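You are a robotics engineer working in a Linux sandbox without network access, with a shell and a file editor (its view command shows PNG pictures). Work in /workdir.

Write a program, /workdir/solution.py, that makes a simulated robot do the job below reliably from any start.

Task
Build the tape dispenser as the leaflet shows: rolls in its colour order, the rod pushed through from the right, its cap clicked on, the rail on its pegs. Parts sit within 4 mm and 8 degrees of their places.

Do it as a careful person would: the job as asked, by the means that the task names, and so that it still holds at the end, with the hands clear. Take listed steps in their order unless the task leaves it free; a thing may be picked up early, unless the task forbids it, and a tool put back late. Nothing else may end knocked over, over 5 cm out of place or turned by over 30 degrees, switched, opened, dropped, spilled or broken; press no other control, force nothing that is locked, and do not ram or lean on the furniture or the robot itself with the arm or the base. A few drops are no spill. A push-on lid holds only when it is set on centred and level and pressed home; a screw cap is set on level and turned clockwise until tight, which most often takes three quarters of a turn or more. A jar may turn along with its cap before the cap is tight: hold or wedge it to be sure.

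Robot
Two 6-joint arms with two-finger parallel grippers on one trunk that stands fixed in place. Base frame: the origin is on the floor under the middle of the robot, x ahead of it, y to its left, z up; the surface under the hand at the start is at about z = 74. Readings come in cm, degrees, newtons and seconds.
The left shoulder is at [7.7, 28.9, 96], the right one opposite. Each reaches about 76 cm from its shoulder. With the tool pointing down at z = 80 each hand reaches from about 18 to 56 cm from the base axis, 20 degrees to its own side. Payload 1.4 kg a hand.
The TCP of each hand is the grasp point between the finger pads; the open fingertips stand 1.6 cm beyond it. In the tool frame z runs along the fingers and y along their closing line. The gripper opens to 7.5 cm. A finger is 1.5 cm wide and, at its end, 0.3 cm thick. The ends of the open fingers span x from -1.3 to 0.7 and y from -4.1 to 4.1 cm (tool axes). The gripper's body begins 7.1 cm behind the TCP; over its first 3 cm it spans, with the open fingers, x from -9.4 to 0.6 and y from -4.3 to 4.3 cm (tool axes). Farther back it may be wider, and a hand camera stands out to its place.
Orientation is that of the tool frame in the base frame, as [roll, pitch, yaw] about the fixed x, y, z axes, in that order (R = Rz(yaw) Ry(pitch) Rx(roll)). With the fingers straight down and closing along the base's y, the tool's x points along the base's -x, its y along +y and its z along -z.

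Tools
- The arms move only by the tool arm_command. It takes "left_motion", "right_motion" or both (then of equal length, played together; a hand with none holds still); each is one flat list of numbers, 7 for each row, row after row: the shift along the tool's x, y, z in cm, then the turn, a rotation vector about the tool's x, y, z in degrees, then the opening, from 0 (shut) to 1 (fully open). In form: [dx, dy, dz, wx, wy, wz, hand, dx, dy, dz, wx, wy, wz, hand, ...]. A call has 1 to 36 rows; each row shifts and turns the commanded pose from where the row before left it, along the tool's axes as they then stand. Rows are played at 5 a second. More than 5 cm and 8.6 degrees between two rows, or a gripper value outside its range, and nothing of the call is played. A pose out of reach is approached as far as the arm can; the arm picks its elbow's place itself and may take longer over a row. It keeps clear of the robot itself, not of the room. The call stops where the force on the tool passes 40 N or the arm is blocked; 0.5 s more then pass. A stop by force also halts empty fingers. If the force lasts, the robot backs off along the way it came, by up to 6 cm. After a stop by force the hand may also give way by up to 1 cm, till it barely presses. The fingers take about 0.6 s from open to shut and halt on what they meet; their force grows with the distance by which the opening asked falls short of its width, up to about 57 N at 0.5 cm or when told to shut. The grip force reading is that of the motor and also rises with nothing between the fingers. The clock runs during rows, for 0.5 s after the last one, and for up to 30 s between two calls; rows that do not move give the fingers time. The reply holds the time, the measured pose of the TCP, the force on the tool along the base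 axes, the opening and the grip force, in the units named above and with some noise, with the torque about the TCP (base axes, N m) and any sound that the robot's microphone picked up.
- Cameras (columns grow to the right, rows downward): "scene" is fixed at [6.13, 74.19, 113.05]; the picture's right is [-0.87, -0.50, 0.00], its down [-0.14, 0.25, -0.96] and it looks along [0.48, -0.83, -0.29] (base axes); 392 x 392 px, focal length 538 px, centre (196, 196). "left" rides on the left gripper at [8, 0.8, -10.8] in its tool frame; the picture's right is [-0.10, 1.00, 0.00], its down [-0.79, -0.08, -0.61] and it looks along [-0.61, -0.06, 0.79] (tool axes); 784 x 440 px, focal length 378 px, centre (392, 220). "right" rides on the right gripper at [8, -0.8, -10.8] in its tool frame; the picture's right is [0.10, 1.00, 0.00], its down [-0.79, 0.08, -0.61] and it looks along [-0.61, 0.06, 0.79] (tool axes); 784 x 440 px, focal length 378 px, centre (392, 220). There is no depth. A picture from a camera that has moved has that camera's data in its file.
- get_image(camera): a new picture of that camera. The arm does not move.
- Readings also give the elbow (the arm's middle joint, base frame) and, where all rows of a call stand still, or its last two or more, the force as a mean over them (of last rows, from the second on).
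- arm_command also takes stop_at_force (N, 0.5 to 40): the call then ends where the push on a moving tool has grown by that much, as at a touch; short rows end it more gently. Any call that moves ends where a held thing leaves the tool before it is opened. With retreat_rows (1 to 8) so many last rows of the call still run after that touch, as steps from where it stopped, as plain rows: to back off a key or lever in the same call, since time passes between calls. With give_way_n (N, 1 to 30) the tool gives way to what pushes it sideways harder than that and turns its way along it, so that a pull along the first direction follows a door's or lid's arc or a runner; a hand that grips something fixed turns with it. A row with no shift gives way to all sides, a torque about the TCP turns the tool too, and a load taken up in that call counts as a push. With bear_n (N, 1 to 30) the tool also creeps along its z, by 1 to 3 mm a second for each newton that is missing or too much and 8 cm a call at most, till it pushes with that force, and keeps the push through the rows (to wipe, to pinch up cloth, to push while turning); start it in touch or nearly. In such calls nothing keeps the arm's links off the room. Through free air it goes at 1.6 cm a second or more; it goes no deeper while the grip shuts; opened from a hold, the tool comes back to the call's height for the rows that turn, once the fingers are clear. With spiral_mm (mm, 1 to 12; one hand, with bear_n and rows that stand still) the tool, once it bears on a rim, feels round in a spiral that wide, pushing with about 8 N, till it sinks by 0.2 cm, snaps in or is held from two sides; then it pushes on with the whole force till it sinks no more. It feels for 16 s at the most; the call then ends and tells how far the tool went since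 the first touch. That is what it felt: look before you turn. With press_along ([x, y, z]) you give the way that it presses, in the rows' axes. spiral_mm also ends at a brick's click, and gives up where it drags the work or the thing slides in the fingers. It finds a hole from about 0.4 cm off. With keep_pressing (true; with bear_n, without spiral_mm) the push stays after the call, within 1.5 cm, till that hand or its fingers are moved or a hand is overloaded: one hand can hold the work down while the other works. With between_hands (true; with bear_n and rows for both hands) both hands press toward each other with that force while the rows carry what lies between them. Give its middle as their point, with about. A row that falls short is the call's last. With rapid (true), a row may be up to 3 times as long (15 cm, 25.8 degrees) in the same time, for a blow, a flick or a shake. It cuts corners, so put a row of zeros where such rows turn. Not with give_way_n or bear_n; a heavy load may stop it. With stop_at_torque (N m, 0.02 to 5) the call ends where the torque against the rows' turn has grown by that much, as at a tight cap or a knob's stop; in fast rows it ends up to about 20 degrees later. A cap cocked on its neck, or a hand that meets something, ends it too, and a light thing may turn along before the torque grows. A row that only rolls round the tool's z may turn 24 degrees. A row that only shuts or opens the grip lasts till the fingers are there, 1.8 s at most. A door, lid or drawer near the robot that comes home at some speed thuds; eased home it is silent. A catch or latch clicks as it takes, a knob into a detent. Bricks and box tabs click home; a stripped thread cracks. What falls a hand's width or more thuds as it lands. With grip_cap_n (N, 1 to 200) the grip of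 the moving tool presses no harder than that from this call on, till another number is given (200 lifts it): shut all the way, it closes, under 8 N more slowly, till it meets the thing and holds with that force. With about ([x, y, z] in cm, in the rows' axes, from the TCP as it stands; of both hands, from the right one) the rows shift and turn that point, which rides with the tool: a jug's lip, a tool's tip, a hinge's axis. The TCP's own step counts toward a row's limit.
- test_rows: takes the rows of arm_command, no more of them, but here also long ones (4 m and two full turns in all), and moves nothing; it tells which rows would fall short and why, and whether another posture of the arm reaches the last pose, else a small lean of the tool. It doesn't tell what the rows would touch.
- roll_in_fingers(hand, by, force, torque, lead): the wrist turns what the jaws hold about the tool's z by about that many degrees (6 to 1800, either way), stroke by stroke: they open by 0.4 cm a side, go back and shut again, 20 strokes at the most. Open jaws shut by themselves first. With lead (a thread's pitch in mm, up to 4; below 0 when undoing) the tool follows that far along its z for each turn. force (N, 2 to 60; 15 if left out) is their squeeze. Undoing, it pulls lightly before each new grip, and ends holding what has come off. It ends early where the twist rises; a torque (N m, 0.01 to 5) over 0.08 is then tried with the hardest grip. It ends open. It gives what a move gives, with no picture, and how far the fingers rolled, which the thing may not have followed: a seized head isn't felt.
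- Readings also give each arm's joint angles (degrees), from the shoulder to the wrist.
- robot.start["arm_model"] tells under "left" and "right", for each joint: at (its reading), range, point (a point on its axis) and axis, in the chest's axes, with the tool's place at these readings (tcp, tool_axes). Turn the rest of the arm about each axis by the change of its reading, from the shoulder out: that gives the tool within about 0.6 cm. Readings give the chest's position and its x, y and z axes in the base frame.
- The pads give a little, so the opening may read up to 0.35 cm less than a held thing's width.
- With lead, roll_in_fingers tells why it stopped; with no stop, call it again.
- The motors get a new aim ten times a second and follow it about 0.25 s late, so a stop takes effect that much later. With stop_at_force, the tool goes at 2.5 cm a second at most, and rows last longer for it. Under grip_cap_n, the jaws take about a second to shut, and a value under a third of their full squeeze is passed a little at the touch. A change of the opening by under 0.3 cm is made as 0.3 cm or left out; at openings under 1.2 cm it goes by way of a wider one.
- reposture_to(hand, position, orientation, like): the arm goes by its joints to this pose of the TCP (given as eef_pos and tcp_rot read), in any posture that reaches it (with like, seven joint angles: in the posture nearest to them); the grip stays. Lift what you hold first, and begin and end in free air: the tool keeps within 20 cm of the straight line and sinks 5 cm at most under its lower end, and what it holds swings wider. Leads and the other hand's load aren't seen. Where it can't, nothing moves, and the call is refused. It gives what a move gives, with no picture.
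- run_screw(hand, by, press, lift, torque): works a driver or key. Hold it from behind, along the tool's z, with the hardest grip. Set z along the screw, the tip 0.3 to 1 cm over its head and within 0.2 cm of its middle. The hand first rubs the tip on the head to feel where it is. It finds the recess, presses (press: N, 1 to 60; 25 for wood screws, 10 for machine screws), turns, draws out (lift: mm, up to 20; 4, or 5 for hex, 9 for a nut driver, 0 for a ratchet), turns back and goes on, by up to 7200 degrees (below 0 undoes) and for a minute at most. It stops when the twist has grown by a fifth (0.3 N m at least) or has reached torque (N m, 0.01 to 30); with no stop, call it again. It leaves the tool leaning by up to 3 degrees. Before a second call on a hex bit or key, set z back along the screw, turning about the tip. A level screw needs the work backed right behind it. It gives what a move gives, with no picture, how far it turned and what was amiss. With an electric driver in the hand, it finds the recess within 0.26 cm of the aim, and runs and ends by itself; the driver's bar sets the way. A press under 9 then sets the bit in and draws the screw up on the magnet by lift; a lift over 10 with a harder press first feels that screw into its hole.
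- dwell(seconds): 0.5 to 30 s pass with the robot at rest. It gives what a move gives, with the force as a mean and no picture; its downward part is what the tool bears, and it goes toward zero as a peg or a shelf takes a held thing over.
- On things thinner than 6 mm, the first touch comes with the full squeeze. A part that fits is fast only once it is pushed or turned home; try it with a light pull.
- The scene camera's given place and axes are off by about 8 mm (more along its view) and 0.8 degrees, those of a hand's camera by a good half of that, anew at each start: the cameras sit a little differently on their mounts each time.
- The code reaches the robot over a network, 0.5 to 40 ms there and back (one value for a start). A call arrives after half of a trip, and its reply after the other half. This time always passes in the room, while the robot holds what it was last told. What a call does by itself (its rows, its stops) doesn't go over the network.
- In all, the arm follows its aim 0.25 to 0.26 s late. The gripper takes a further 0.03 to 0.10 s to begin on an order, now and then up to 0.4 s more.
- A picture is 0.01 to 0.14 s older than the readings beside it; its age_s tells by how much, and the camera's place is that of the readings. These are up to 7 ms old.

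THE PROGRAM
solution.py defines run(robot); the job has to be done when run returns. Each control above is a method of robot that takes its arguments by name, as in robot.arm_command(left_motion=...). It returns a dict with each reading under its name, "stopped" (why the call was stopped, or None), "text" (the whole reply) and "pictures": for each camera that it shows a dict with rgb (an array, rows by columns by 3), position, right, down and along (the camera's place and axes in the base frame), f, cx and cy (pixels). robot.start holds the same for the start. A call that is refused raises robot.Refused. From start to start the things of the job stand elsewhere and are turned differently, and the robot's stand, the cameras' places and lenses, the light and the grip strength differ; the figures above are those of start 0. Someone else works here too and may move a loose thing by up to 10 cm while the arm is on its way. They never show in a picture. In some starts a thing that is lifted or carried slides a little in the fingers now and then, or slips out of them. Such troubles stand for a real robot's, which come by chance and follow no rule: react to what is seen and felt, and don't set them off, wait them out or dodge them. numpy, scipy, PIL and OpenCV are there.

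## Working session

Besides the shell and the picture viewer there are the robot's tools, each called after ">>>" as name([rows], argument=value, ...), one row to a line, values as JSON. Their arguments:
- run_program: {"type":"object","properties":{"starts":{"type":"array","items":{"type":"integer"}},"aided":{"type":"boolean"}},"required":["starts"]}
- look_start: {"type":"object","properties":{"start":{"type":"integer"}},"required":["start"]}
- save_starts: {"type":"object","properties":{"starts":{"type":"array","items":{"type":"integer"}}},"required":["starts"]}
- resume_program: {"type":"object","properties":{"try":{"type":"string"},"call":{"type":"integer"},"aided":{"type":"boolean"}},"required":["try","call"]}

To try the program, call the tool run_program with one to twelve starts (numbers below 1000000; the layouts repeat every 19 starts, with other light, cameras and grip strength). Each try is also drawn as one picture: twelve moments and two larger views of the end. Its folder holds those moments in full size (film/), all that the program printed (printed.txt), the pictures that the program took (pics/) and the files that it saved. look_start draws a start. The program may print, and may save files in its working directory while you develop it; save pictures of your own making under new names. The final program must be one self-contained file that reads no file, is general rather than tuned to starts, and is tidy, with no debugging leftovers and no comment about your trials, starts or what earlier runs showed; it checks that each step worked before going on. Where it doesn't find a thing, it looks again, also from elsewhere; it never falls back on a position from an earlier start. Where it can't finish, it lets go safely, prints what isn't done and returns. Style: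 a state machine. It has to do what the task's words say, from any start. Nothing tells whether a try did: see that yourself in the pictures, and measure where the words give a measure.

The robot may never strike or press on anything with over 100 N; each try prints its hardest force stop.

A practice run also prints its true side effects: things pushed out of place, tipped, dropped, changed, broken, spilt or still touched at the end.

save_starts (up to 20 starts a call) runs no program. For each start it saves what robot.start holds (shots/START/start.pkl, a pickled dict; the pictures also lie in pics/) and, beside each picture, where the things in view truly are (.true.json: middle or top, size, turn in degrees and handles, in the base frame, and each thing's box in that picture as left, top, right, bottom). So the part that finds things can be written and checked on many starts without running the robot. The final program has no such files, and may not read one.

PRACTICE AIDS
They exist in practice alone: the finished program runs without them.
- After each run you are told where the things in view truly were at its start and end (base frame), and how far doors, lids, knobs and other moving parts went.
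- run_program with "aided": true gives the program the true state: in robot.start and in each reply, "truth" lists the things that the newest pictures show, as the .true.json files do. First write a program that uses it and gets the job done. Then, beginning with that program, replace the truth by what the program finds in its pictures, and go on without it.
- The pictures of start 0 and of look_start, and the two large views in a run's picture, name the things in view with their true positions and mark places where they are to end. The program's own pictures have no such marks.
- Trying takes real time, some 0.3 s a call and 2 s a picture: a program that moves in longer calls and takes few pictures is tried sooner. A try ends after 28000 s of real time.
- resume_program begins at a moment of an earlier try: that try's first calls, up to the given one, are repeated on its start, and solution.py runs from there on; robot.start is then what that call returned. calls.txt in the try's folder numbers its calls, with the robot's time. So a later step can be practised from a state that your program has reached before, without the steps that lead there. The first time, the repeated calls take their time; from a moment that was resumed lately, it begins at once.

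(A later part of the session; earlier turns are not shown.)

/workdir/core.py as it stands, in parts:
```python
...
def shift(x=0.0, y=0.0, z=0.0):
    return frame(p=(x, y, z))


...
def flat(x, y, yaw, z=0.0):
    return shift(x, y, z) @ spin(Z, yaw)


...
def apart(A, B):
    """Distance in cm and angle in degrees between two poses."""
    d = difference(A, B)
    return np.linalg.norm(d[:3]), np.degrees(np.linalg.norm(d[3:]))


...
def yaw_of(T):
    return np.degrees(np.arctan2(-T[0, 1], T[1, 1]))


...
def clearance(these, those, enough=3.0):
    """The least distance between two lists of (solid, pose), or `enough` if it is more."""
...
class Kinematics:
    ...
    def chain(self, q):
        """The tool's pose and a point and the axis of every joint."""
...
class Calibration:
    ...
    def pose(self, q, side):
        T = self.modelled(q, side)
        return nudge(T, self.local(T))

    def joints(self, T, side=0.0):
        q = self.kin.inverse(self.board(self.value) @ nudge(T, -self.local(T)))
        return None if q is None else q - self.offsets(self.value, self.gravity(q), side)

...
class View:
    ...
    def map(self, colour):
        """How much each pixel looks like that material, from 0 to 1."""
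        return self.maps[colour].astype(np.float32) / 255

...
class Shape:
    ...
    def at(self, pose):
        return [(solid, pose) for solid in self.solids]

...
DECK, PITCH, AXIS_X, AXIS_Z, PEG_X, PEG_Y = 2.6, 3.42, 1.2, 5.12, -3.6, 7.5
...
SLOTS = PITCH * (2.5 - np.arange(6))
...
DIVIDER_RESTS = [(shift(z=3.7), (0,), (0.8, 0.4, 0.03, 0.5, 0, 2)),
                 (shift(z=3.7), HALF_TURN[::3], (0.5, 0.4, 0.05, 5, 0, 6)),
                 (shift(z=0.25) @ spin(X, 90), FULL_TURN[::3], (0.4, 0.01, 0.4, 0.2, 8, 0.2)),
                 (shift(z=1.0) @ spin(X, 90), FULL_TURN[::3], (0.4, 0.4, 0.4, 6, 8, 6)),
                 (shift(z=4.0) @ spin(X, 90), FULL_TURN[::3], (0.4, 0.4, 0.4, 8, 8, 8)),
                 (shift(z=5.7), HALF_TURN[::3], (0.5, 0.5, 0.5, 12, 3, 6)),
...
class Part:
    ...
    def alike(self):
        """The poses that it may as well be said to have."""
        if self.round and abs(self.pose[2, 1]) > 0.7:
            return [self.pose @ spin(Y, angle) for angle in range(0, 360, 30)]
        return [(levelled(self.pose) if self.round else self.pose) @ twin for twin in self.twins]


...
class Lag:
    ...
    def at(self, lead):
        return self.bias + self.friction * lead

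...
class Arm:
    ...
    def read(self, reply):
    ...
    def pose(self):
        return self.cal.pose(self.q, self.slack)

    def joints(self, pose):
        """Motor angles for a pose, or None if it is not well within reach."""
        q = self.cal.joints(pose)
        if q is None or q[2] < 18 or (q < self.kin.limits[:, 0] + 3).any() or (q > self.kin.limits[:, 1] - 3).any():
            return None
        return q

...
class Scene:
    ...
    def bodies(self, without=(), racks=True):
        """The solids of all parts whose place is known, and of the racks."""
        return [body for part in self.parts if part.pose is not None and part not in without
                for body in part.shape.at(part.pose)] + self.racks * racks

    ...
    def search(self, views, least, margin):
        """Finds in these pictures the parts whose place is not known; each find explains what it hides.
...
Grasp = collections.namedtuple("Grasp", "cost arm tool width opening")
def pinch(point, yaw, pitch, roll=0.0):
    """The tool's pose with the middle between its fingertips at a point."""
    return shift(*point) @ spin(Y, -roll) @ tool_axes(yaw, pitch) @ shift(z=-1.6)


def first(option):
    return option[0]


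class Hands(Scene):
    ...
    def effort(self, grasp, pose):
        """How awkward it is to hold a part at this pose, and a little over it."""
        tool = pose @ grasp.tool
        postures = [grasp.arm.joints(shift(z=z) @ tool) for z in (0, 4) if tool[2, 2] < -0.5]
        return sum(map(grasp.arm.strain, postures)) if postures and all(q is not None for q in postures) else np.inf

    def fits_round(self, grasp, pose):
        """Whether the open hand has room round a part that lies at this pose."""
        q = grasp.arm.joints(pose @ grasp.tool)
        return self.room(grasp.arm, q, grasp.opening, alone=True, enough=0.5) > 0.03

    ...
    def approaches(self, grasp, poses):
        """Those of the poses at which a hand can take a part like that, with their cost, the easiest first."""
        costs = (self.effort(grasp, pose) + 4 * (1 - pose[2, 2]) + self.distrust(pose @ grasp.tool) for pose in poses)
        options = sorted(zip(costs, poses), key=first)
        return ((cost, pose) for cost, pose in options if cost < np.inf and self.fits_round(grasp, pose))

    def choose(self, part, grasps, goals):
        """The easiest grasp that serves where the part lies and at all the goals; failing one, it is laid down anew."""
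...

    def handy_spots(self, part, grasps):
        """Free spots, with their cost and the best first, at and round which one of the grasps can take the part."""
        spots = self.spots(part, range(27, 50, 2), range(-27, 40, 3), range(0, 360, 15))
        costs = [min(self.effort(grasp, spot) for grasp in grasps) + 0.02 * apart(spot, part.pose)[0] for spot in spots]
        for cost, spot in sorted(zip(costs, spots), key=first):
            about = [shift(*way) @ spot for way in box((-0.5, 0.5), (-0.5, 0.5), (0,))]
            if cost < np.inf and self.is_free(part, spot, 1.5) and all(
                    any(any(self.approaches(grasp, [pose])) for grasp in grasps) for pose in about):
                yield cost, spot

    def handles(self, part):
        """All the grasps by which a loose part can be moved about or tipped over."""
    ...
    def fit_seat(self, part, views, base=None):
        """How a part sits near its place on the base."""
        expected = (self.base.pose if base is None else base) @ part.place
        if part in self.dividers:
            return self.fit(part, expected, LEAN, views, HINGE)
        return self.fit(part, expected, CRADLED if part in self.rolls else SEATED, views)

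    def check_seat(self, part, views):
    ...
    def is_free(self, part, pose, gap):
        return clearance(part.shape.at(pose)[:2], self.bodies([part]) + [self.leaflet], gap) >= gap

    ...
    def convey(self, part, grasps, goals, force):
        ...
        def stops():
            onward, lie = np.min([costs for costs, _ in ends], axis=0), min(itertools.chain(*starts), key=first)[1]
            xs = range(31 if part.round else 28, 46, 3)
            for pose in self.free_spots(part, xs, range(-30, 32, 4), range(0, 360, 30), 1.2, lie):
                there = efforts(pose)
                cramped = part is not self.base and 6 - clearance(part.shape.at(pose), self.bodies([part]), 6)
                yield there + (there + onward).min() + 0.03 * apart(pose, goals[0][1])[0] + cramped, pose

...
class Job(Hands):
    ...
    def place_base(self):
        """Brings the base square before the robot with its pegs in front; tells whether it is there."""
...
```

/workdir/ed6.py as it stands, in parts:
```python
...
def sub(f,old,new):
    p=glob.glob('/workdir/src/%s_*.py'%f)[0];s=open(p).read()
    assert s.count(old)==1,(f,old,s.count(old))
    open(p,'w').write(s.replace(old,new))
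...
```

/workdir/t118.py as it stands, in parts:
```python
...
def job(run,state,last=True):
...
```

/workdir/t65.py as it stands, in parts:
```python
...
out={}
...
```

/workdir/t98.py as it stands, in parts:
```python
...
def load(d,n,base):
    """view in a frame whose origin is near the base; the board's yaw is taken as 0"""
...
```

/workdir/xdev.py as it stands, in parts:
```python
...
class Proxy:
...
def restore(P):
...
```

```bash
cd /workdir && cat > t127.py <<'E'
from t118 import *
import time
np.set_printoptions(precision=2,suppress=True,linewidth=200)
J=job('126_start412','set_divider')
part=min((d for d in J.dividers if d.seat is None),key=lambda d:d.pose[1,3]);print(part.pose)
seat=shift(AXIS_X,SLOTS[1],AXIS_Z)
grasps=[Grasp(abs(pitch-20)/30,J.left,pinch((0,0,0.5),-90,pitch),5.6,7.0) for pitch in(5,20)]+[Grasp(9,J.left,pinch((0,0.2,1),-90,52),5.6,7.2)]
grasps=[g._replace(cost=g.cost+J.effort(g,J.base.pose@seat)) for g in grasps];print([g.cost for g in grasps])
t=time.time();goals=list(itertools.islice(J.handy_spots(part,grasps),30));print(time.time()-t)
for c,p in goals: print('%.2f'%c,p[:3,3],p[2,:3],round(yaw_of(p)))
H=J.handles(part)
for g in H:
    s=list(J.approaches(g,part.alike()))
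    e=[J.effort(g,p) for c,p in goals]
    if s or np.isfinite(e).any(): print(g.arm.hand,g.width,g.tool[:3,2],g.tool[:3,1],'starts',[round(c,1) for c,_ in s],'ends',np.isfinite(e).sum(),'fit',sum(J.fits_round(g,p) for (c,p),x in zip(goals,e) if x<np.inf))
E
cat build.py | head -40; python3 t127.py
```

```text
"""build.py [extra.py ...] [RUN:CALL]   development build;   build.py final   the tidy one"""
import glob,sys,pickle,base64,re
parts=sorted(glob.glob('/workdir/src/[a-y]_*.py'))
def source(): return ''.join(open(p).read() for p in parts)
if __name__=='__main__':
    s=source()
    open('/workdir/core.py','w').write(s)
    if 'final' in sys.argv:
        s=''.join(l for l in s.splitlines(True) if not l.rstrip().endswith('#dev'))
        open('/workdir/solution.py','w').write(re.sub(r'\n{4,}','\n\n\n',s).rstrip()+'\n');sys.exit()
    extra=''.join('\n\n'+open(f).read() for f in sys.argv[1:] if f.endswith('.py'))
    for a in sys.argv[1:]:
        if ':' in a:
            run,n=a.split(':');C=pickle.load(open(glob.glob('/workdir/runs/%s*'%run)[0]+'/ck.pkl','rb'))
            c=[c for c in C if c['n']==int(n)][-1];print(c['state'],c['time'])
            extra+='\nCKPT=%r\n'%base64.b64encode(pickle.dumps(c))
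    open('/workdir/solution.py','w').write(s.rstrip()+'\n'+extra)
[[ 0.    0.87  0.48  0.07]
 [-0.    0.48 -0.87 12.06]
 [-1.    0.    0.    2.84]
 [ 0.    0.    0.    1.  ]]
[np.float64(0.5), np.float64(0.0), np.float64(9.0)]
8.193263530731201
0.03 [-0.02 11.13  3.7 ] [0. 0. 1.] 0
0.03 [-0.02 11.13  3.7 ] [0. 0. 1.] 15
0.03 [-0.02 11.13  3.7 ] [0. 0. 1.] 30
0.03 [-0.02 11.13  3.7 ] [0. 0. 1.] 45
0.03 [-0.02 11.13  3.7 ] [0. 0. 1.] 60
0.03 [-0.02 11.13  3.7 ] [0. 0. 1.] 75
0.03 [-0.02 11.13  3.7 ] [0. 0. 1.] 150
0.03 [-0.02 11.13  3.7 ] [0. 0. 1.] 165
0.03 [-0.02 11.13  3.7 ] [0. 0. 1.] -30
0.03 [-0.02 11.13  3.7 ] [0. 0. 1.] -15
0.04 [-0.06 14.13  3.7 ] [0. 0. 1.] 0
0.04 [-0.06 14.13  3.7 ] [0. 0. 1.] 15
0.04 [-0.06 14.13  3.7 ] [0. 0. 1.] 30
0.04 [-0.06 14.13  3.7 ] [0. 0. 1.] 45
0.04 [-0.06 14.13  3.7 ] [0. 0. 1.] 60
0.04 [-0.06 14.13  3.7 ] [0. 0. 1.] 135
0.04 [-0.06 14.13  3.7 ] [0. 0. 1.] 150
0.04 [-0.06 14.13  3.7 ] [0. 0. 1.] 165
0.04 [-0.06 14.13  3.7 ] [0. 0. 1.] -15
0.05 [-0.06 14.13  3.7 ] [0. 0. 1.] 180
0.05 [ 1.98 11.16  3.7 ] [0. 0. 1.] 0
0.05 [ 1.98 11.16  3.7 ] [0. 0. 1.] 15
0.05 [ 1.98 11.16  3.7 ] [0. 0. 1.] 30
0.05 [ 1.98 11.16  3.7 ] [0. 0. 1.] 45
0.05 [ 1.98 11.16  3.7 ] [0. 0. 1.] 60
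0.05 [ 1.98 11.16  3.7 ] [0. 0. 1.] 75
0.05 [ 1.98 11.16  3.7 ] [0. 0. 1.] 90
0.05 [ 1.98 11.16  3.7 ] [0. 0. 1.] 105
0.05 [-2.02 11.1   3.7 ] [0. 0. 1.] 15
0.05 [-2.02 11.1   3.7 ] [0. 0. 1.] 30
left 0.5 [-0.64  0.   -0.77] [0. 1. 0.] starts [] ends 14 fit 2
left 0.5 [ 0.  0. -1.] [0. 1. 0.] starts [] ends 23 fit 4
left 0.5 [ 0.77  0.   -0.64] [0. 1. 0.] starts [] ends 16 fit 0
left 0.5 [1. 0. 0.] [0. 1. 0.] starts [np.float64(4.0)] ends 0 fit 0
left 0.5 [ 0.64 -0.   -0.77] [-0. -1.  0.] starts [] ends 15 fit 0
left 0.5 [-0.  0. -1.] [-0. -1.  0.] starts [] ends 16 fit 1
left 0.5 [-0.77  0.   -0.64] [-0. -1.  0.] starts [] ends 3 fit 1
left 0.5 [-1.  0.  0.] [-0. -1.  0.] starts [np.float64(4.0)] ends 0 fit 0
right 0.5 [ 0.77  0.   -0.64] [0. 1. 0.] starts [] ends 20 fit 0
right 0.5 [ 0.64 -0.   -0.77] [-0. -1.  0.] starts [] ends 2 fit 0
```

```bash
cd /workdir && sed -n 15,170p src/h_scene.py
```

```text
def highest(bodies):
    return max(apply(T, solid.points)[:, 2].max() for solid, T in bodies)


class Scene:
    """Both arms and what is known of the things round them."""

    def __init__(self, robot):
        self.left, self.right = self.arms = Arm(robot, "left"), Arm(robot, "right")
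        self.racks, self.leaflet, self.mixed, self.failed = [], (BEHIND, shift()), False, []
        self.base = Part("base", BASE, BASE_RESTS, guises=[spin(Z, 180)])
        rolled = [spin(Z, yaw) @ spin(Y, angle) for angle in (0, 15, 30) for yaw in (0, 180)][1:]
        self.rolls = [Part(colour + " roll", shape, ROLL_RESTS, rolled, rack=(2.4, 2.8, 1.3), lies=[1])
                      for colour, shape in ROLLS.items()]
        self.rod = Part("rod", ROD, ROD_RESTS, rack=(1.0, 8.0, 1.4), lies=[1])
        self.cap = Part("cap", CAP, CAP_RESTS, guises=[spin(Z, a) for a in (90, 180, 270)], rack=(1.3, 1.3, 0.7))
        self.dividers = [Part("divider", DIVIDER, DIVIDER_RESTS, [spin(Z, 180)], rack=(3.2, 0.9, 0.95), lies=[1, 2])
                         for _ in SLOTS]
        self.rail = Part("rail", RAIL, RAIL_RESTS, [spin(Z, 180)], lies=[0, 1])
        for part in (*self.rolls, self.rod, self.cap):
            part.round = True
        self.parts = [self.base, *self.rolls, self.rod, self.cap, *self.dividers, self.rail]

    def other(self, arm):
        return self.right if arm is self.left else self.left

    def bodies(self, without=(), racks=True):
        """The solids of all parts whose place is known, and of the racks."""
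        return [body for part in self.parts if part.pose is not None and part not in without
                for body in part.shape.at(part.pose)] + self.racks * racks

    def room(self, arm, q, width=None, load=None, alone=False, enough=2.0):
        """The clearance of an arm in a posture, with its load or with a given (part, hold)."""
        part, hold = load or (arm.load, arm.hold)
        *hand, forearm = arm.solids(q, width)
        hand += part.shape.at(arm.cal.pose(q, arm.slack) @ hold) if part else []
        fixed = [self.leaflet] + [(solid, shift()) for solid in BESIDE]
        points = np.vstack([apply(T, solid.points) for solid, T in hand])
        least = min(enough, (points[:, 2] - ground(points)).min())
        least = clearance(hand + [forearm], self.bodies([part]) + fixed, least)
        if not alone:
            least = clearance(hand + [forearm], self.other(arm).solids(), least + 2) - 2
        return clearance(hand, [(solid, arm.cal.robot) for solid in TRUNK], least + 1.5) - 1.5

    def height(self, arm, q):
        """How far the fingers or their load are over the mat."""
        tool = arm.cal.pose(q, arm.slack)
        return lowest(finger_solids(tool, arm.width) + (arm.load.shape.at(tool @ arm.hold) if arm.load else []))

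    def passable(self, arm, route, width, margin):
        """Whether the swings from posture to posture keep clear, and high except near their two ends."""
        ends = [(arm.kin.forward(q)[:3, 3], self.room(arm, q, width), self.height(arm, q))
                for q in (route[0], route[-1])]
        for a, b in zip(route, route[1:]):
            far, angle = apart(arm.kin.forward(a), arm.kin.forward(b))
            for s in np.linspace(0, 1, int(far / 1.5 + angle / 6) + 3)[1:]:
                q, need, high = a + s * (b - a), margin, 9.5
                for tip, room, height in ends:
                    away = arm.kin.forward(q)[:3, 3] - tip
                    need = min(need, room - 0.25 + 0.15 * np.linalg.norm(away))
                    high = min(high, height - 2.5 + np.linalg.norm(away[:2]))
                if self.height(arm, q) < high or self.room(arm, q, width, enough=need + 0.1) < need:
                    return False
        return True

    def nearest(self, arm, pose):
        """A posture in free air at this pose, or as near to it as the arm reaches."""
        easy = apply(arm.cal.robot, (31, 26 * arm.side, 93))
        for s in np.linspace(0, 1, 11):
            q = arm.joints(frame(pose[:3, :3], pose[:3, 3] + s * (easy - pose[:3, 3])))
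            if q is not None and self.room(arm, q) > 1.5:
                return q
        return None

    def travel(self, arm, goal, opening=None):
        """Swings an arm to a posture, over whatever is in the way."""
        if goal is None:
            raise Trouble("a pose is out of reach")
        width = max(arm.width, opening or 0)
        here, there = arm.pose, arm.cal.pose(goal, arm.slack)
        routes, detours = [[]], []
        for height in (10.5, 14, 18):
            up, over = (self.nearest(arm, shift(z=max(height - self.height(arm, q), 0)) @ T)
                        for q, T in ((arm.q, here), (goal, there)))
            routes += [[up], [over], [up, over]]
            if up is not None and over is not None:
                halfway = shift(z=7) @ arm.cal.pose((up + over) / 2, arm.slack)
                detours += [[up, self.nearest(arm, pose), over] for pose in (halfway, self.parked(arm))]
        for margin, route in itertools.product((1.5, 0.8), routes + detours):
            if all(q is not None for q in route) and self.passable(arm, [arm.q, *route, goal], width, margin):
                stopped = arm.swing(*route, goal, opening=opening)
                if stopped:
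                    raise Trouble("the %s arm was stopped on its way: %s" % (arm.hand, stopped))
                return
        raise Trouble("the %s arm has no clear way" % arm.hand)

    def parked(self, arm):
        return arm.cal.robot @ shift(27, 36 * arm.side, 96) @ tool_axes(-30 * arm.side)

    def park(self, arm):
        q = self.nearest(arm, self.parked(arm))
        if q is None or np.abs(q - arm.q).max() > 5:
            self.travel(arm, q)

    def watch(self, arm, target, yaw, pitch, distance, origin=None):
        """Brings a camera to where it sees a point of the base, or of another frame, clear of the fingers."""
        origin = self.base.pose if origin is None else origin
        axes = (origin @ tool_axes(yaw, pitch))[:3, :3]
        eye = apply(origin, target) - distance * axes @ arm.mount[:3, :3] @ unit(np.array([0, -0.3, 1]))
        self.travel(arm, self.nearest(arm, frame(axes, eye - axes @ arm.mount[:3, 3])), None if arm.load else 0)

    def observe(self, arm, target, yaw, pitch, distance):
        """Looks at a point of the base, again more steeply and from farther off till the mat's grid is clear."""
        for attempt in range(3):
            with contextlib.suppress(Trouble):
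                self.watch(arm, target, yaw * (1 - 0.15 * attempt), pitch - 8 * attempt, distance + 2 * attempt)
                view = self.look(arm)
                if view.fixed:
                    return view
        raise Trouble("the %s camera gets no clear view of the base" % arm.hand)

    def spot(self, x, y, yaw=0.0):
        """A pose on the mat, given by its place before the robot."""
        return flat(*apply(self.left.cal.robot, (x, y, 0))[:2], yaw)

    def look(self, arm, free=True):
        view = arm.look(free)
        view.fingers += self.other(arm).solids()
        KEEP.append(dict(jpg=cv2.imencode('.png', view.raw.astype(np.uint8))[1], f=view.f, pose=view.pose, fixed=view.fixed, tool=view.tool, width=arm.width, hand=arm.hand, parts=[p.pose for p in self.parts]))  #dev
        note('look', len(KEEP) - 1, arm.hand, view.fixed, arm.cal.rest[:3], arm.reply['time'])  #dev
        return view

    def fit(self, part, expected, spread, views, pivot=(0, 0, 0)):
        spread = np.array(spread) * [1, 1, 1, 1, not part.round, 1]
        riders = [rider for rider in self.parts if rider.seat is not None and part is self.base]
        others = self.bodies([part, *riders])
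        others += [body for rider in riders for body in rider.shape.at(expected @ rider.seat)]
        return Fit(part.shape, expected, spread, [view for view in views if view.fixed] or views, others, pivot)

    def book(self, part, pose):
        part.pose = pose
        if part.seat is not None:
            part.seat = inverse(self.base.pose) @ pose

    def set_base(self, pose):
        self.base.pose = pose
        for part in self.parts:
            if part.seat is not None:
                part.pose = None if pose is None else pose @ part.seat

    def best_guise(self, part, guess, spread, views):
        return max((self.fit(part, guess @ guise, spread, views) for guise in part.guises),
                   key=lambda fit: (fit.support - 0.6) * fit.count if fit.support > 0.6 else fit.support - 0.6)

    def lies(self, part):
        return part.seat is None and all(arm.load is not part for arm in self.arms)
```

```bash
cd /workdir && cp -r src src_bak18 && cp core.py core_126.py && cat > ed15.py <<'E'
from ed6 import sub
sub('i','''    def fits_round(self, grasp, pose):
        """Whether the open hand has room round a part that lies at this pose."""
        q = grasp.arm.joints(pose @ grasp.tool)
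        return self.room(grasp.arm, q, grasp.opening, alone=True, enough=0.5) > 0.03
''','''    def fits_round(self, part, grasp, pose):
        """Whether the open hand would have room round a part if it lay at this pose."""
        lie, part.pose = part.pose, pose
        room = self.room(grasp.arm, grasp.arm.joints(pose @ grasp.tool), grasp.opening, alone=True, enough=0.5)
        part.pose = lie
        return room > 0.03
''')
sub('i','def approaches(self, grasp, poses):','def approaches(self, part, grasp, poses):')
sub('i','if cost < np.inf and self.fits_round(grasp, pose))','if cost < np.inf and self.fits_round(part, grasp, pose))')
sub('i','in self.approaches(grasp, part.alike())]\n            if options','in self.approaches(part, grasp, part.alike())]\n            if options')
sub('i','any(self.approaches(grasp, [pose]))','any(self.approaches(part, grasp, [pose]))')
sub('i','self.fits_round(grasp, shift(z=0.2) @ pose)','self.fits_round(part, grasp, shift(z=0.2) @ pose)')
sub('i','200 if part.round else 30','200 if part.round else 100')
sub('i','''        def stops():
            onward, lie = np.min([costs for costs, _ in ends], axis=0), min(itertools.chain(*starts), key=first)[1]
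            xs = range(31 if part.round else 28, 46, 3)
''','''        def roomy(options):
            """Those of the (cost, grasp, ..., pose) options that leave the hand room, the cheapest first."""
            cheapest = (option for option in sorted(options, key=first)[:800] if option[0] < np.inf)
            return (option for option in cheapest if self.fits_round(part, option[1], option[-1]))

        def least(options):
            return next(map(first, roomy(options)), np.inf)

        def stops():
            onward = [least((costs[i], grasp, pose) for costs, pose in ends) for i, grasp in enumerate(grasps)]
            lie, xs = min(itertools.chain(*starts), key=first)[1], range(31 if part.round else 28, 46, 3)
''')
sub('i','''                yield there + (there + onward).min() + 0.03 * apart(pose, goals[0][1])[0] + cramped, pose
''','''                ahead = least((cost, grasp, pose) for cost, grasp in zip(there + onward, grasps))
                yield there + ahead + 0.03 * apart(pose, goals[0][1])[0] + cramped, pose
''')
sub('i','starts = [list(self.approaches(grasp, part.alike()))','starts = [list(self.approaches(part, grasp, part.alike()))')
sub('i','''            roomy = (option for option in sorted(options, key=first)[:800] if self.fits_round(option[1], option[3]))
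            for _, grasp, start, goal in itertools.islice(roomy, 25):''','''            for _, grasp, start, goal in itertools.islice(roomy(options), 25):''')
E
python3 ed15.py && grep -n "fits_round\|approaches(" src/*.py | cut -c1-170 && python3 build.py xdev.py xedge.py 110_start412:127 && cat > t128.py <<'E'
from t118 import *
import time
np.set_printoptions(precision=2,suppress=True,linewidth=200)
from multiprocessing import Pool
def trial(a):
    J=job('126_start412','set_divider')
    part=min((d for d in J.dividers if d.seat is None),key=lambda d:d.pose[1,3])
    if a: part.pose=flat(*a)@DIVIDER_RESTS[-1][0]
    if not J.is_free(part,part.pose,0.3): return None
    seat=shift(AXIS_X,SLOTS[1],AXIS_Z);out=[]
    grasps=[Grasp(abs(pitch-20)/30,J.left,pinch((0,0,0.5),-90,pitch),5.6,7.0) for pitch in(5,20)]+[Grasp(9,J.left,pinch((0,0.2,1),-90,52),5.6,7.2)]
    def carry(part,grasp,poses,goal,force):
        out.append('%s %s -> %s up %s yaw %.0f (%.0fs)'%(grasp.arm.hand,(part.pose@grasp.tool)[:3,2],goal[:3,3],goal[2,:3],yaw_of(goal),time.process_time()-t));part.pose=goal
    J.carry=carry;t=time.process_time()
    try: g=J.choose(part,grasps,[J.base.pose@seat]);out.append('OK')
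    except Trouble as e: out.append('FAIL %s'%e)
    return a,out
if __name__=='__main__':
    A=[None,(-2.85,1.06,-90),(-2.85,1.06,90),(0,14,0),(3,13,100),(-3,16,200),(8,14,45),(-3,6,80),(-3,-6,100),(8,22,130),(0,22,300)]
    with Pool(4) as p:
        for r in p.imap(trial,A):
            if r: print(r[0]);[print('    ',l) for l in r[1]]
E
nproc; time python3 t128.py
```

```text
src/i_hands.py:24:    def fits_round(self, part, grasp, pose):
src/i_hands.py:36:    def approaches(self, part, grasp, poses):
src/i_hands.py:40:        return ((cost, pose) for cost, pose in options if cost < np.inf and self.fits_round(part, grasp, pose))
src/i_hands.py:51:                       for grasp in grasps for cost, pose in self.approaches(part, grasp, part.alike())]
src/i_hands.py:67:                    any(any(self.approaches(part, grasp, [pose])) for grasp in grasps) for pose in about):
src/i_hands.py:308:            if reached and (pose is arm.origin or self.fits_round(part, grasp, shift(z=0.2) @ pose)):
src/i_hands.py:321:            return (option for option in cheapest if self.fits_round(part, option[1], option[-1]))
src/i_hands.py:338:        starts = [list(self.approaches(part, grasp, part.alike())) for grasp in grasps]
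set_divider 294.7
2
None
     left [ 0. -0. -1.] -> [-0.04 12.13  2.81] up [-1.  0.  0.] yaw 89 (13s)
     left [-0.01 -0.64 -0.77] -> [-0.02 11.13  3.7 ] up [0. 0. 1.] yaw 105 (23s)
     OK
(-2.85, 1.06, -90)
     left [ 0. -0. -1.] -> [-0.04 12.13  2.8 ] up [-1.  0.  0.] yaw 90 (14s)
     left [ 0.   -0.77 -0.64] -> [-0.02 11.13  3.7 ] up [0. 0. 1.] yaw 105 (24s)
     OK
(-2.85, 1.06, 90)
     left [ 0.   -0.77 -0.64] -> [-1.89  2.1   3.7 ] up [0. 0. 1.] yaw 45 (11s)
     OK
(0, 14, 0)
     left [ 0.  0. -1.] -> [-0.04 12.13  2.8 ] up [-1.  0.  0.] yaw 90 (13s)
     left [ 0.   -0.77 -0.64] -> [-0.02 11.13  3.7 ] up [0. 0. 1.] yaw 105 (23s)
     OK
(3, 13, 100)
     left [ 0.13 -0.75 -0.64] -> [ 1.94 14.16  3.7 ] up [0. 0. 1.] yaw 45 (10s)
     OK
(-3, 16, 200)
     FAIL there is no way to carry the divider
(8, 14, 45)
     left [ 0.  0. -1.] -> [-0.04 12.13  2.8 ] up [-1.  0.  0.] yaw 105 (13s)
     left [ 0.2  -0.74 -0.64] -> [-0.02 11.13  3.7 ] up [0. 0. 1.] yaw 105 (22s)
     OK
(-3, 6, 80)
     left [-0.13 -0.75 -0.64] -> [-3.93  5.07  3.7 ] up [0. 0. 1.] yaw 45 (10s)
     OK
(-3, -6, 100)
     right [-0.  0. -1.] -> [  3.66 -35.82   2.8 ] up [-1.  0.  0.] yaw 100 (14s)
     right [ 0.  0. -1.] -> [  3.54 -27.83   2.8 ] up [1. 0. 0.] yaw 100 (28s)
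     right [-0.11  0.63 -0.77] -> [  4.54 -27.81   3.7 ] up [0. 0. 1.] yaw 60 (39s)
     FAIL no hand can take the divider as it lies
(0, 22, 300)
     left [-0.32  0.56 -0.77] -> [-0.19 23.13  3.7 ] up [0. 0. 1.] yaw 60 (10s)
     OK
real	1m42.142s
user	3m2.195s
sys	0m0.135s
```

```bash
cd /workdir && cat $(ls src_bak15/[a-y]_*.py) > core_116.py && cat > t129.py <<'E'
import sys,glob,pickle,base64,collections,time,re,importlib
mod=importlib.import_module(sys.argv[1]);globals().update({k:v for k,v in vars(mod).items() if not k.startswith('__')})
exec(open('xdev.py').read())
np.set_printoptions(precision=1,suppress=True,linewidth=200)
seen={}
for f in sorted(glob.glob('runs/*/ck.pkl'),reverse=True):
    n=int(re.search(r'start(\d+)',f).group(1))
    if len(seen.get(n%19,[]))>=2: continue
    C=[c for c in pickle.load(open(f,'rb')) if c['state']=='place_base']
    if C and C[0]['time']<200: seen.setdefault(n%19,[]).append((f,C[0]))
for k in sorted(seen):
  for f,c in seen[k]:
    CKPT=base64.b64encode(pickle.dumps(c))
    class R: Refused=KeyError
    R.start=dict(c['start']);R.start['time']=c['time']
    J,_=restore(Proxy(R))
    for a,d in zip(J.arms,c['arms']): a.__dict__.update(d['f'])
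    out=[]
    def carry(part,grasp,poses,goal,force):
        out.append('%s %s w%.1f c%.2f %s %.0f'%(part.name,grasp.arm.hand[0],grasp.width,grasp.cost,goal[:2,3],yaw_of(goal)));part.pose=goal
    J.carry=carry;t=time.process_time()
    try:
        for _ in range(6):
            if not J.based: J.place_base()
    except Trouble as e: out.append('FAIL %s'%e)
    print(k,f[5:-7],J.based,' | '.join(out),flush=True);print('%.0f'%(time.process_time()-t),end=' ',file=sys.stderr)
E
(python3 t129.py core_116 > t129a.txt 2>t129a.err & python3 t129.py core > t129b.txt 2>t129b.err; wait); wc -l t129?.txt; cat t129a.err; echo; cat t129b.err; echo; diff t129a.txt t129b.txt
```

```text
  38 t129a.txt
  38 t129b.txt
  76 total
1 1 0 0 0 0 0 0 1 1 1 1 0 0 1 1 5 5 1 1 1 1 0 0 0 0 0 0 1 1 3 3 0 0 1 1 1 1 
1 1 0 0 0 0 0 0 1 1 1 1 0 0 1 1 5 5 1 1 1 1 0 0 0 0 0 0 1 1 4 4 0 0 1 1 1 1 
21,24c21,24
< 10 097_start162 True rail l w1.4 c0.17 [-14.2 -11.4] -0 | base r w4.9 c0.00 [-4.1  0.5] -5
< 10 086_start124 True rail l w1.4 c0.17 [-14.2 -11.4] -0 | base r w4.9 c0.00 [-4.1  0.5] -5
< 11 110_start467 True base l w4.9 c1.14 [-0.6 -1.2] -5
< 11 110_start277 True base l w4.9 c1.14 [-0.6 -1.2] -5
---
> 10 097_start162 True rail l w1.4 c0.17 [-14.2  -7.4] -0 | base r w4.9 c0.00 [-4.1  0.5] -5
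> 10 086_start124 True rail l w1.4 c0.17 [-14.1  -7.4] -0 | base r w4.9 c0.00 [-4.1  0.5] -5
> 11 110_start467 True base l w4.9 c0.00 [-0.6 -1.2] -5
> 11 110_start277 True base l w4.9 c0.00 [-0.6 -1.2] -5
31,32c31,32
< 15 097_start167 True base l w4.9 c0.00 [ 3.8 -7. ] -141 | base r w4.9 c1.47 [  4.8 -10. ] -5
< 15 086_start129 True base l w4.9 c0.00 [ 3.9 -7. ] -141 | base r w4.9 c1.47 [  4.9 -10. ] -5
---
> 15 097_start167 True base l w4.9 c0.00 [ 3.8 -7. ] -141 | base r w4.9 c0.00 [  4.8 -10. ] -5
> 15 086_start129 True base l w4.9 c0.00 [ 3.9 -7. ] -141 | base r w4.9 c0.00 [  4.9 -10. ] -5
```

>>> resume_program(try="110_start412", call=127)

```text
start 412: the program ran to its end; ended at 798 s after 192 calls; force stops 0; side effects: none; picture: runs/127_start412/film.png
truly, at the start (base frame, cm): dispenser base middle [34.2, 10.3, 76.8], turned 125.0 degrees; divider middle [38.5, 48.8, 78.5], turned -90.0 degrees; divider middle [38.6, 44.8, 78.5], turned -90.0 degrees; divider middle [38.6, 40.8, 78.5], turned -90.0 degrees; divider middle [38.6, 36.8, 78.5], turned -90.0 degrees; divider middle [38.6, 32.8, 78.5], turned -90.0 degrees; divider middle [38.6, 28.8, 78.5], turned -90.0 degrees; washi tape middle [25.1, -16.9, 77.2], turned 179.0 degrees; washi tape middle [25.1, -28.1, 77.2], turned 179.0 degrees; washi tape middle [25.1, -5.7, 77.2], turned 179.0 degrees; washi tape middle [25.1, -22.5, 77.2], turned 179.0 degrees; washi tape middle [25.1, -11.3, 77.2], turned 179.0 degrees; dispenser rod middle [43.1, -16.4, 76.2], turned -92.0 degrees; front rail middle [22.1, 11.8, 76.3], turned -90.0 degrees; end cap middle [25.6, 32.8, 76.2], turned -90.0 degrees; blue project board middle [30.6, 10.3, 75.1], turned -90.0 degrees
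truly, at the end (base frame, cm): dispenser base middle [35.5, 2.0, 76.8], turned -95.0 degrees; divider middle [38.5, 48.8, 78.5], turned -90.0 degrees; divider middle [27.2, 35.9, 76.3], turned 69.0 degrees; divider middle [36.8, 3.6, 80.0], turned 86.0 degrees; divider middle [36.5, 0.2, 80.0], turned 86.0 degrees; divider middle [36.3, -3.2, 80.0], turned -94.0 degrees; divider middle [36.0, -6.6, 80.0], turned -95.0 degrees; washi tape middle [25.1, -16.9, 77.2], turned 174.0 degrees; washi tape middle [25.1, -28.1, 77.2], turned 174.0 degrees; washi tape middle [25.1, -5.7, 77.2], turned 174.0 degrees; washi tape middle [25.1, -22.5, 77.2], turned 174.0 degrees; washi tape middle [25.1, -11.3, 77.2], turned 174.0 degrees; dispenser rod middle [43.1, -16.4, 76.2], turned -93.0 degrees; front rail middle [22.1, 11.8, 76.3], turned -90.0 degrees; end cap middle [25.6, 32.8, 76.2], turned -109.0 degrees; folded teal t-shirt middle [49.6, -48.2, 77.1], turned -89.0 degrees
set_divider: the divider is not where it was
set_divider: there is no way to carry the divider
set_divider: there is no way to carry the divider
set_divider: there is no way to carry the divider
set_divider: there is no way to carry the divider
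set_divider: there is no way to carry the divider
set_divider: there is no way to carry the divider
Not done: the pink roll is not built in; the yellow roll is not built in; the green roll is not built in; the blue roll is not built in; the purple roll is not built in; the rod is not built in; the cap is not built in; the divider is not built in; the rail is not built in; the rod is not home; the cap is not clicked on.
```

```bash
cd /workdir && grep -nE "TROUBLE|EDGE|convey|chose|down|at grasp|gripped|found|relocate divider|lifted|^look" runs/127_start412/log.txt | cut -c1-150 | sed -n 8,60p
```

```text
8:look 1 left True [-0.03 -0.09 -0.02] 331.30
9:relocate divider [-0.32 -0.26 -0.   -0.    0.3   0.28] 0.96 171
10:EDGE [ 0.41 21.81  2.8 ] [-1.    0.01 -0.  ] 90.28
13:look 2 left True [-0.05 -0.03 -0.03] 343.10
14:look 3 left True [-0.05 -0.08  0.04] 347.70
15:look 4 left True [ 0.02 -0.07  0.05] 352.40
16:look 5 left True [ 0.04 -0.   -0.01] 357.10
17:look 6 left True [ 0.09  0.08 -0.01] 362.40
18:look 7 right True [-0.01 -0.02 -0.09] 370.90
19:look 8 right True [-0.05 -0.01  0.01] 375.50
20:look 9 right True [0.01 0.02 0.14] 380.10
21:look 10 right True [ 0.01  0.01 -0.01] 384.70
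22:look 11 right True [ 0.03 -0.01 -0.04] 390.10
33:relocate divider [-0.    0.    0.01  0.06  0.   -0.18] 0.89 566
36:found divider [ 0.42 21.83  2.82] 90.20 0.90 0.75
38:convey divider left 4.88 0.83 0.50 [-0.19 23.07  3.7 ] 60.00 6.02
39:look 12 left True [-0.01 -0.08 -0.01] 413.10
40:relocate divider [-0.01  0.   -0.02  0.04  0.19  0.25] 0.99 171
41:at grasp [-0.07 -0.01  0.05  0.06  0.23  0.03]
42:gripped 0.46 17.80 [-0.11 -0.02 -0.15  0.12  0.54  0.19]
43:lifted 0.46 [ 0.06  0.1  -0.1   0.32 -0.04 -0.06] [0.7, 0.0, -3.0]
44:down [ 0.17 -0.    0.05 -0.02  0.13 -0.12]
45:look 13 left True [-0.    0.1  -0.04] 437.30
46:relocate divider [ 0.28 -0.07  0.   -1.49 -2.51 -4.75] 0.27 112
47:TROUBLE set_divider the divider is not where it was
50:look 14 left True [-0.05 -0.03 -0.04] 448.20
51:look 15 left True [-0.08 -0.05  0.04] 452.80
52:look 16 left True [ 0.02 -0.06  0.07] 457.40
53:look 17 left True [ 0.04 -0.02  0.  ] 462.00
54:look 18 left True [ 0.08  0.06 -0.03] 467.40
55:look 19 right True [ 0.   -0.01 -0.1 ] 475.60
56:look 20 right True [-0.   -0.03  0.03] 480.20
57:look 21 right True [0.01 0.   0.13] 484.80
58:look 22 right True [0.02 0.03 0.01] 489.40
59:look 23 right True [ 0.04  0.01 -0.04] 494.80
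70:relocate divider [-0.   -0.   -0.    0.02 -0.    0.04] 0.93 566
71:relocate divider [-0.81 -0.46 -0.   -0.58 -1.09  4.92] 0.05 812
74:found divider [-3.31 25.54  1.52] -21.80 0.79 0.75
76:TROUBLE set_divider there is no way to carry the divider
79:look 24 left True [-0.06  0.01 -0.03] 509.20
80:look 25 left True [-0.07 -0.1   0.04] 513.80
81:look 26 left True [ 0.02 -0.07  0.07] 518.60
82:look 27 left True [ 0.02 -0.02  0.  ] 523.20
83:look 28 left True [ 0.08  0.05 -0.03] 528.50
84:look 29 right True [ 0.01  0.01 -0.1 ] 536.80
85:look 30 right True [-0.02 -0.01  0.03] 541.40
86:look 31 right True [-0.02  0.04  0.12] 546.20
87:look 32 right True [0.02 0.02 0.03] 550.80
88:look 33 right True [ 0.02  0.02 -0.04] 556.20
99:relocate divider [-0.   -0.    0.   -0.04  0.   -0.02] 0.90 566
100:relocate divider [-0.    0.    0.   -0.06 -0.04 -0.01] 0.98 706
104:TROUBLE set_divider there is no way to carry the divider
107:look 34 left True [-0.04  0.   -0.04] 568.80
```

View /workdir/runs/127_start412/film.png

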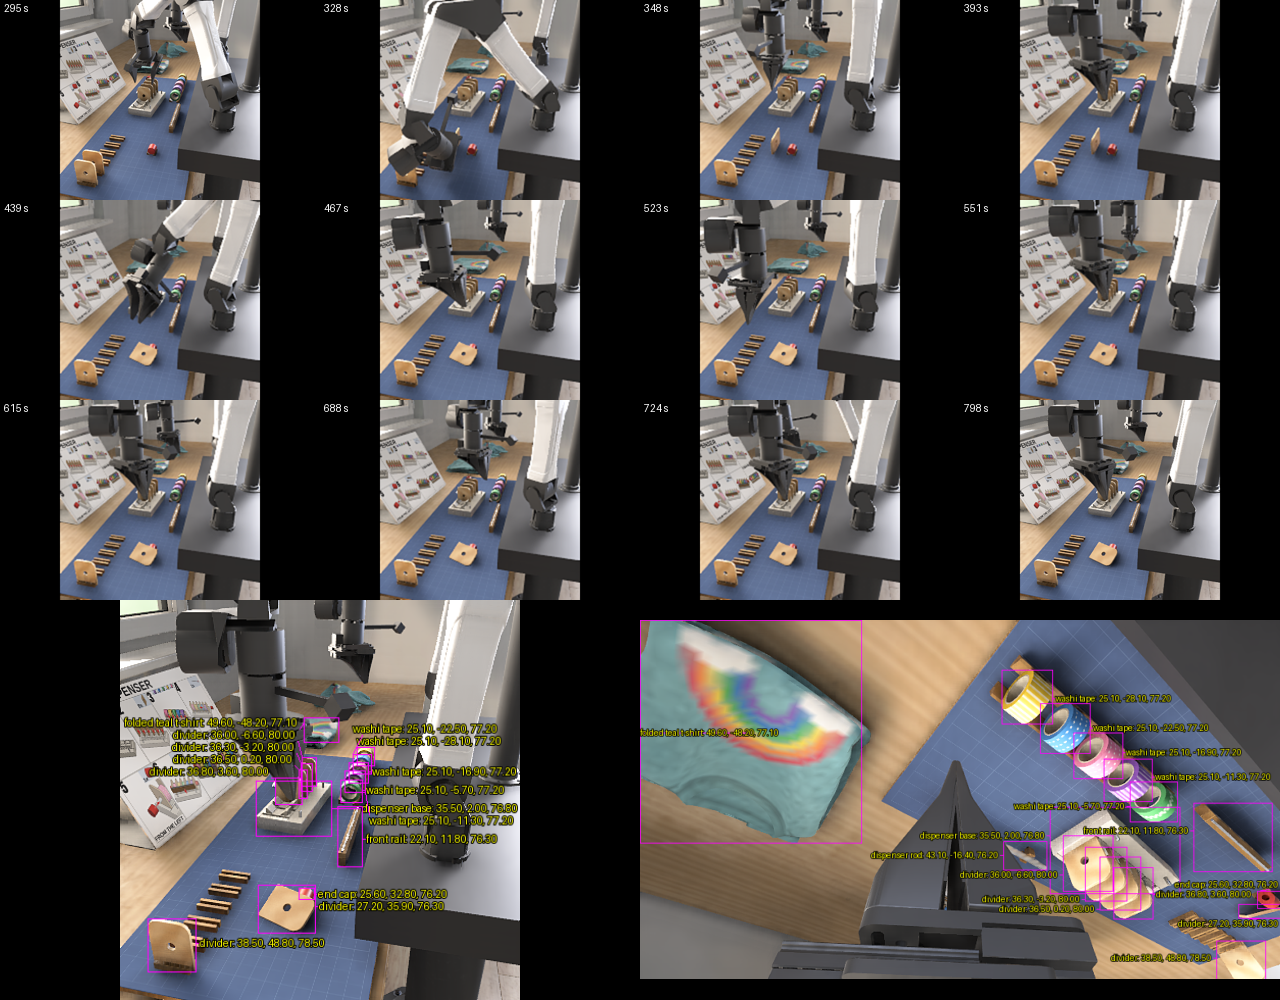

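```bash
cd /workdir && cat > ed16.py <<'E'
from ed6 import sub
sub('i','''    def handy_spots(self, part, grasps):''','''    def cramped(self, part, pose):
        """A cost for leaving a part that may roll or topple near other things."""
        return 0 if part is self.base else 6 - clearance(part.shape.at(pose), self.bodies([part]), 6)

    def handy_spots(self, part, grasps):''')
sub('i','''        for cost, spot in sorted(zip(costs, spots), key=first):
            about''','''        if part in self.dividers:
            costs = [cost + (cost < np.inf and self.cramped(part, spot)) for cost, spot in zip(costs, spots)]
        for cost, spot in sorted(zip(costs, spots), key=first):
            about''')
sub('i','''                cramped = part is not self.base and 6 - clearance(part.shape.at(pose), self.bodies([part]), 6)
''','')
sub('i','[0] + cramped, pose','[0] + self.cramped(part, pose), pose')
E
python3 ed16.py && python3 build.py xdev.py xedge.py 110_start412:127 && sed -i 's/^    A=.*/    A=[None,(0.42,21.83,90),(-2.85,1.06,90),(8,14,45),(3,13,100),(-3,6,80)]/; s/Pool(4)/Pool(2)/; s/yaw %.0f (%.0fs)/yaw %.0f cramped %.1f (%.0fs)/; s/yaw_of(goal),time/yaw_of(goal),J.cramped(part,goal),time/' t128.py && time python3 t128.py; grep -n "^DIVIDER \|^DIVIDER=" -A4 src/e_parts.py
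```

```text
set_divider 294.7
None
     left [ 0. -0. -1.] -> [-0.04 12.13  2.81] up [-1.  0.  0.] yaw 89 cramped 1.3 (14s)
     left [-0.01 -0.64 -0.77] -> [-0.02 11.13  3.7 ] up [0. 0. 1.] yaw 105 cramped 0.0 (24s)
     OK
(0.42, 21.83, 90)
     left [ 0.   -0.64 -0.77] -> [-0.02 11.13  3.7 ] up [0. 0. 1.] yaw 105 cramped 0.0 (11s)
     OK
(-2.85, 1.06, 90)
     left [ 0.   -0.77 -0.64] -> [-0.02 11.13  3.7 ] up [0. 0. 1.] yaw 105 cramped 0.0 (11s)
     OK
(8, 14, 45)
     left [ 0.  0. -1.] -> [0.02 8.13 2.8 ] up [-1.  0.  0.] yaw -135 cramped 1.2 (13s)
     left [ 0.54  0.54 -0.64] -> [-0.02 11.13  3.7 ] up [0. 0. 1.] yaw 105 cramped 0.0 (24s)
     OK
(3, 13, 100)
     left [ 0.13 -0.75 -0.64] -> [-0.02 11.13  3.7 ] up [0. 0. 1.] yaw 105 cramped 0.0 (11s)
     OK
(-3, 6, 80)
     left [-0.13 -0.75 -0.64] -> [-0.02 11.13  3.7 ] up [0. 0. 1.] yaw 105 cramped 0.0 (11s)
     OK
real	0m48.163s
user	1m32.792s
sys	0m0.073s
```

>>> resume_program(try="110_start412", call=127)

```text
start 412: the program ran to its end; ended at 879 s after 262 calls; force stops 0; side effects: none; picture: runs/128_start412/film.png
truly, at the start (base frame, cm): dispenser base middle [34.2, 10.3, 76.8], turned 125.0 degrees; divider middle [38.5, 48.8, 78.5], turned -90.0 degrees; divider middle [38.6, 44.8, 78.5], turned -90.0 degrees; divider middle [38.6, 40.8, 78.5], turned -90.0 degrees; divider middle [38.6, 36.8, 78.5], turned -90.0 degrees; divider middle [38.6, 32.8, 78.5], turned -90.0 degrees; divider middle [38.6, 28.8, 78.5], turned -90.0 degrees; washi tape middle [25.1, -16.9, 77.2], turned 179.0 degrees; washi tape middle [25.1, -28.1, 77.2], turned 179.0 degrees; washi tape middle [25.1, -5.7, 77.2], turned 179.0 degrees; washi tape middle [25.1, -22.5, 77.2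], turned 179.0 degrees; washi tape middle [25.1, -11.3, 77.2], turned 179.0 degrees; dispenser rod middle [43.1, -16.4, 76.2], turned -92.0 degrees; front rail middle [22.1, 11.8, 76.3], turned -90.0 degrees; end cap middle [25.6, 32.8, 76.2], turned -90.0 degrees; blue project board middle [30.6, 10.3, 75.1], turned -90.0 degrees
truly, at the end (base frame, cm): dispenser base middle [35.5, 2.0, 76.8], turned -95.0 degrees; divider middle [37.4, 10.4, 80.0], turned 86.0 degrees; divider middle [37.0, 7.0, 80.0], turned -95.0 degrees; divider middle [36.8, 3.6, 80.0], turned 86.0 degrees; divider middle [36.5, 0.5, 80.0], turned 85.0 degrees; divider middle [36.3, -3.5, 80.0], turned -95.0 degrees; divider middle [36.0, -6.9, 80.0], turned -95.0 degrees; washi tape middle [25.1, -16.9, 77.2], turned 174.0 degrees; washi tape middle [25.1, -28.1, 77.2], turned 174.0 degrees; washi tape middle [25.1, -5.7, 77.2], turned 174.0 degrees; washi tape middle [36.5, -1.3, 79.8], turned -5.0 degrees; washi tape middle [36.1, -5.2, 79.8], turned 174.0 degrees; dispenser rod middle [43.1, -16.4, 76.2], turned -92.0 degrees; front rail middle [22.1, 11.8, 76.3], turned -90.0 degrees; end cap middle [25.6, 32.8, 76.2], turned -90.0 degrees; blue project board middle [30.6, 10.3, 75.1], turned -90.0 degrees
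Not done: the pink roll is not built in; the yellow roll is not built in; the green roll is not built in; the blue roll is not built in; the purple roll is not built in; the rod is not built in; the cap is not built in; the divider is not built in; the rail is not built in; the rod is not home; the cap is not clicked on.
Not done: the pink roll is not built in; the yellow roll is not built in; the green roll is not built in; the blue roll is not built in; the purple roll is not built in; the rod is not built in; the cap is not built in; the rail is not built in; the rod is not home; the cap is not clicked on.
set_roll: slipped
Not done: the pink roll is not built in; the yellow roll is not built in; the green roll is not built in; the rod is not built in; the cap is not built in; the rail is not built in; the rod is not home; the cap is not clicked on.
```

```bash
cd /workdir && cp -r src src_bak19 && python3 build.py final && python3 lint.py; awk 'length>120' solution.py | wc -l; grep -nE "#dev|note\(|tru\(|KEEP|LOG|checkpoint|open\(|pickle|truth" solution.py; wc -l solution.py; python3 -c "import solution" && cp solution.py final_129.py; ls runs | grep -E "start6[2-4]"
```

```text
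unused local candidates score
undefined set() 2454 lines
0
2454 solution.py
060_start62
061_start63
061_start64
116_start620
```

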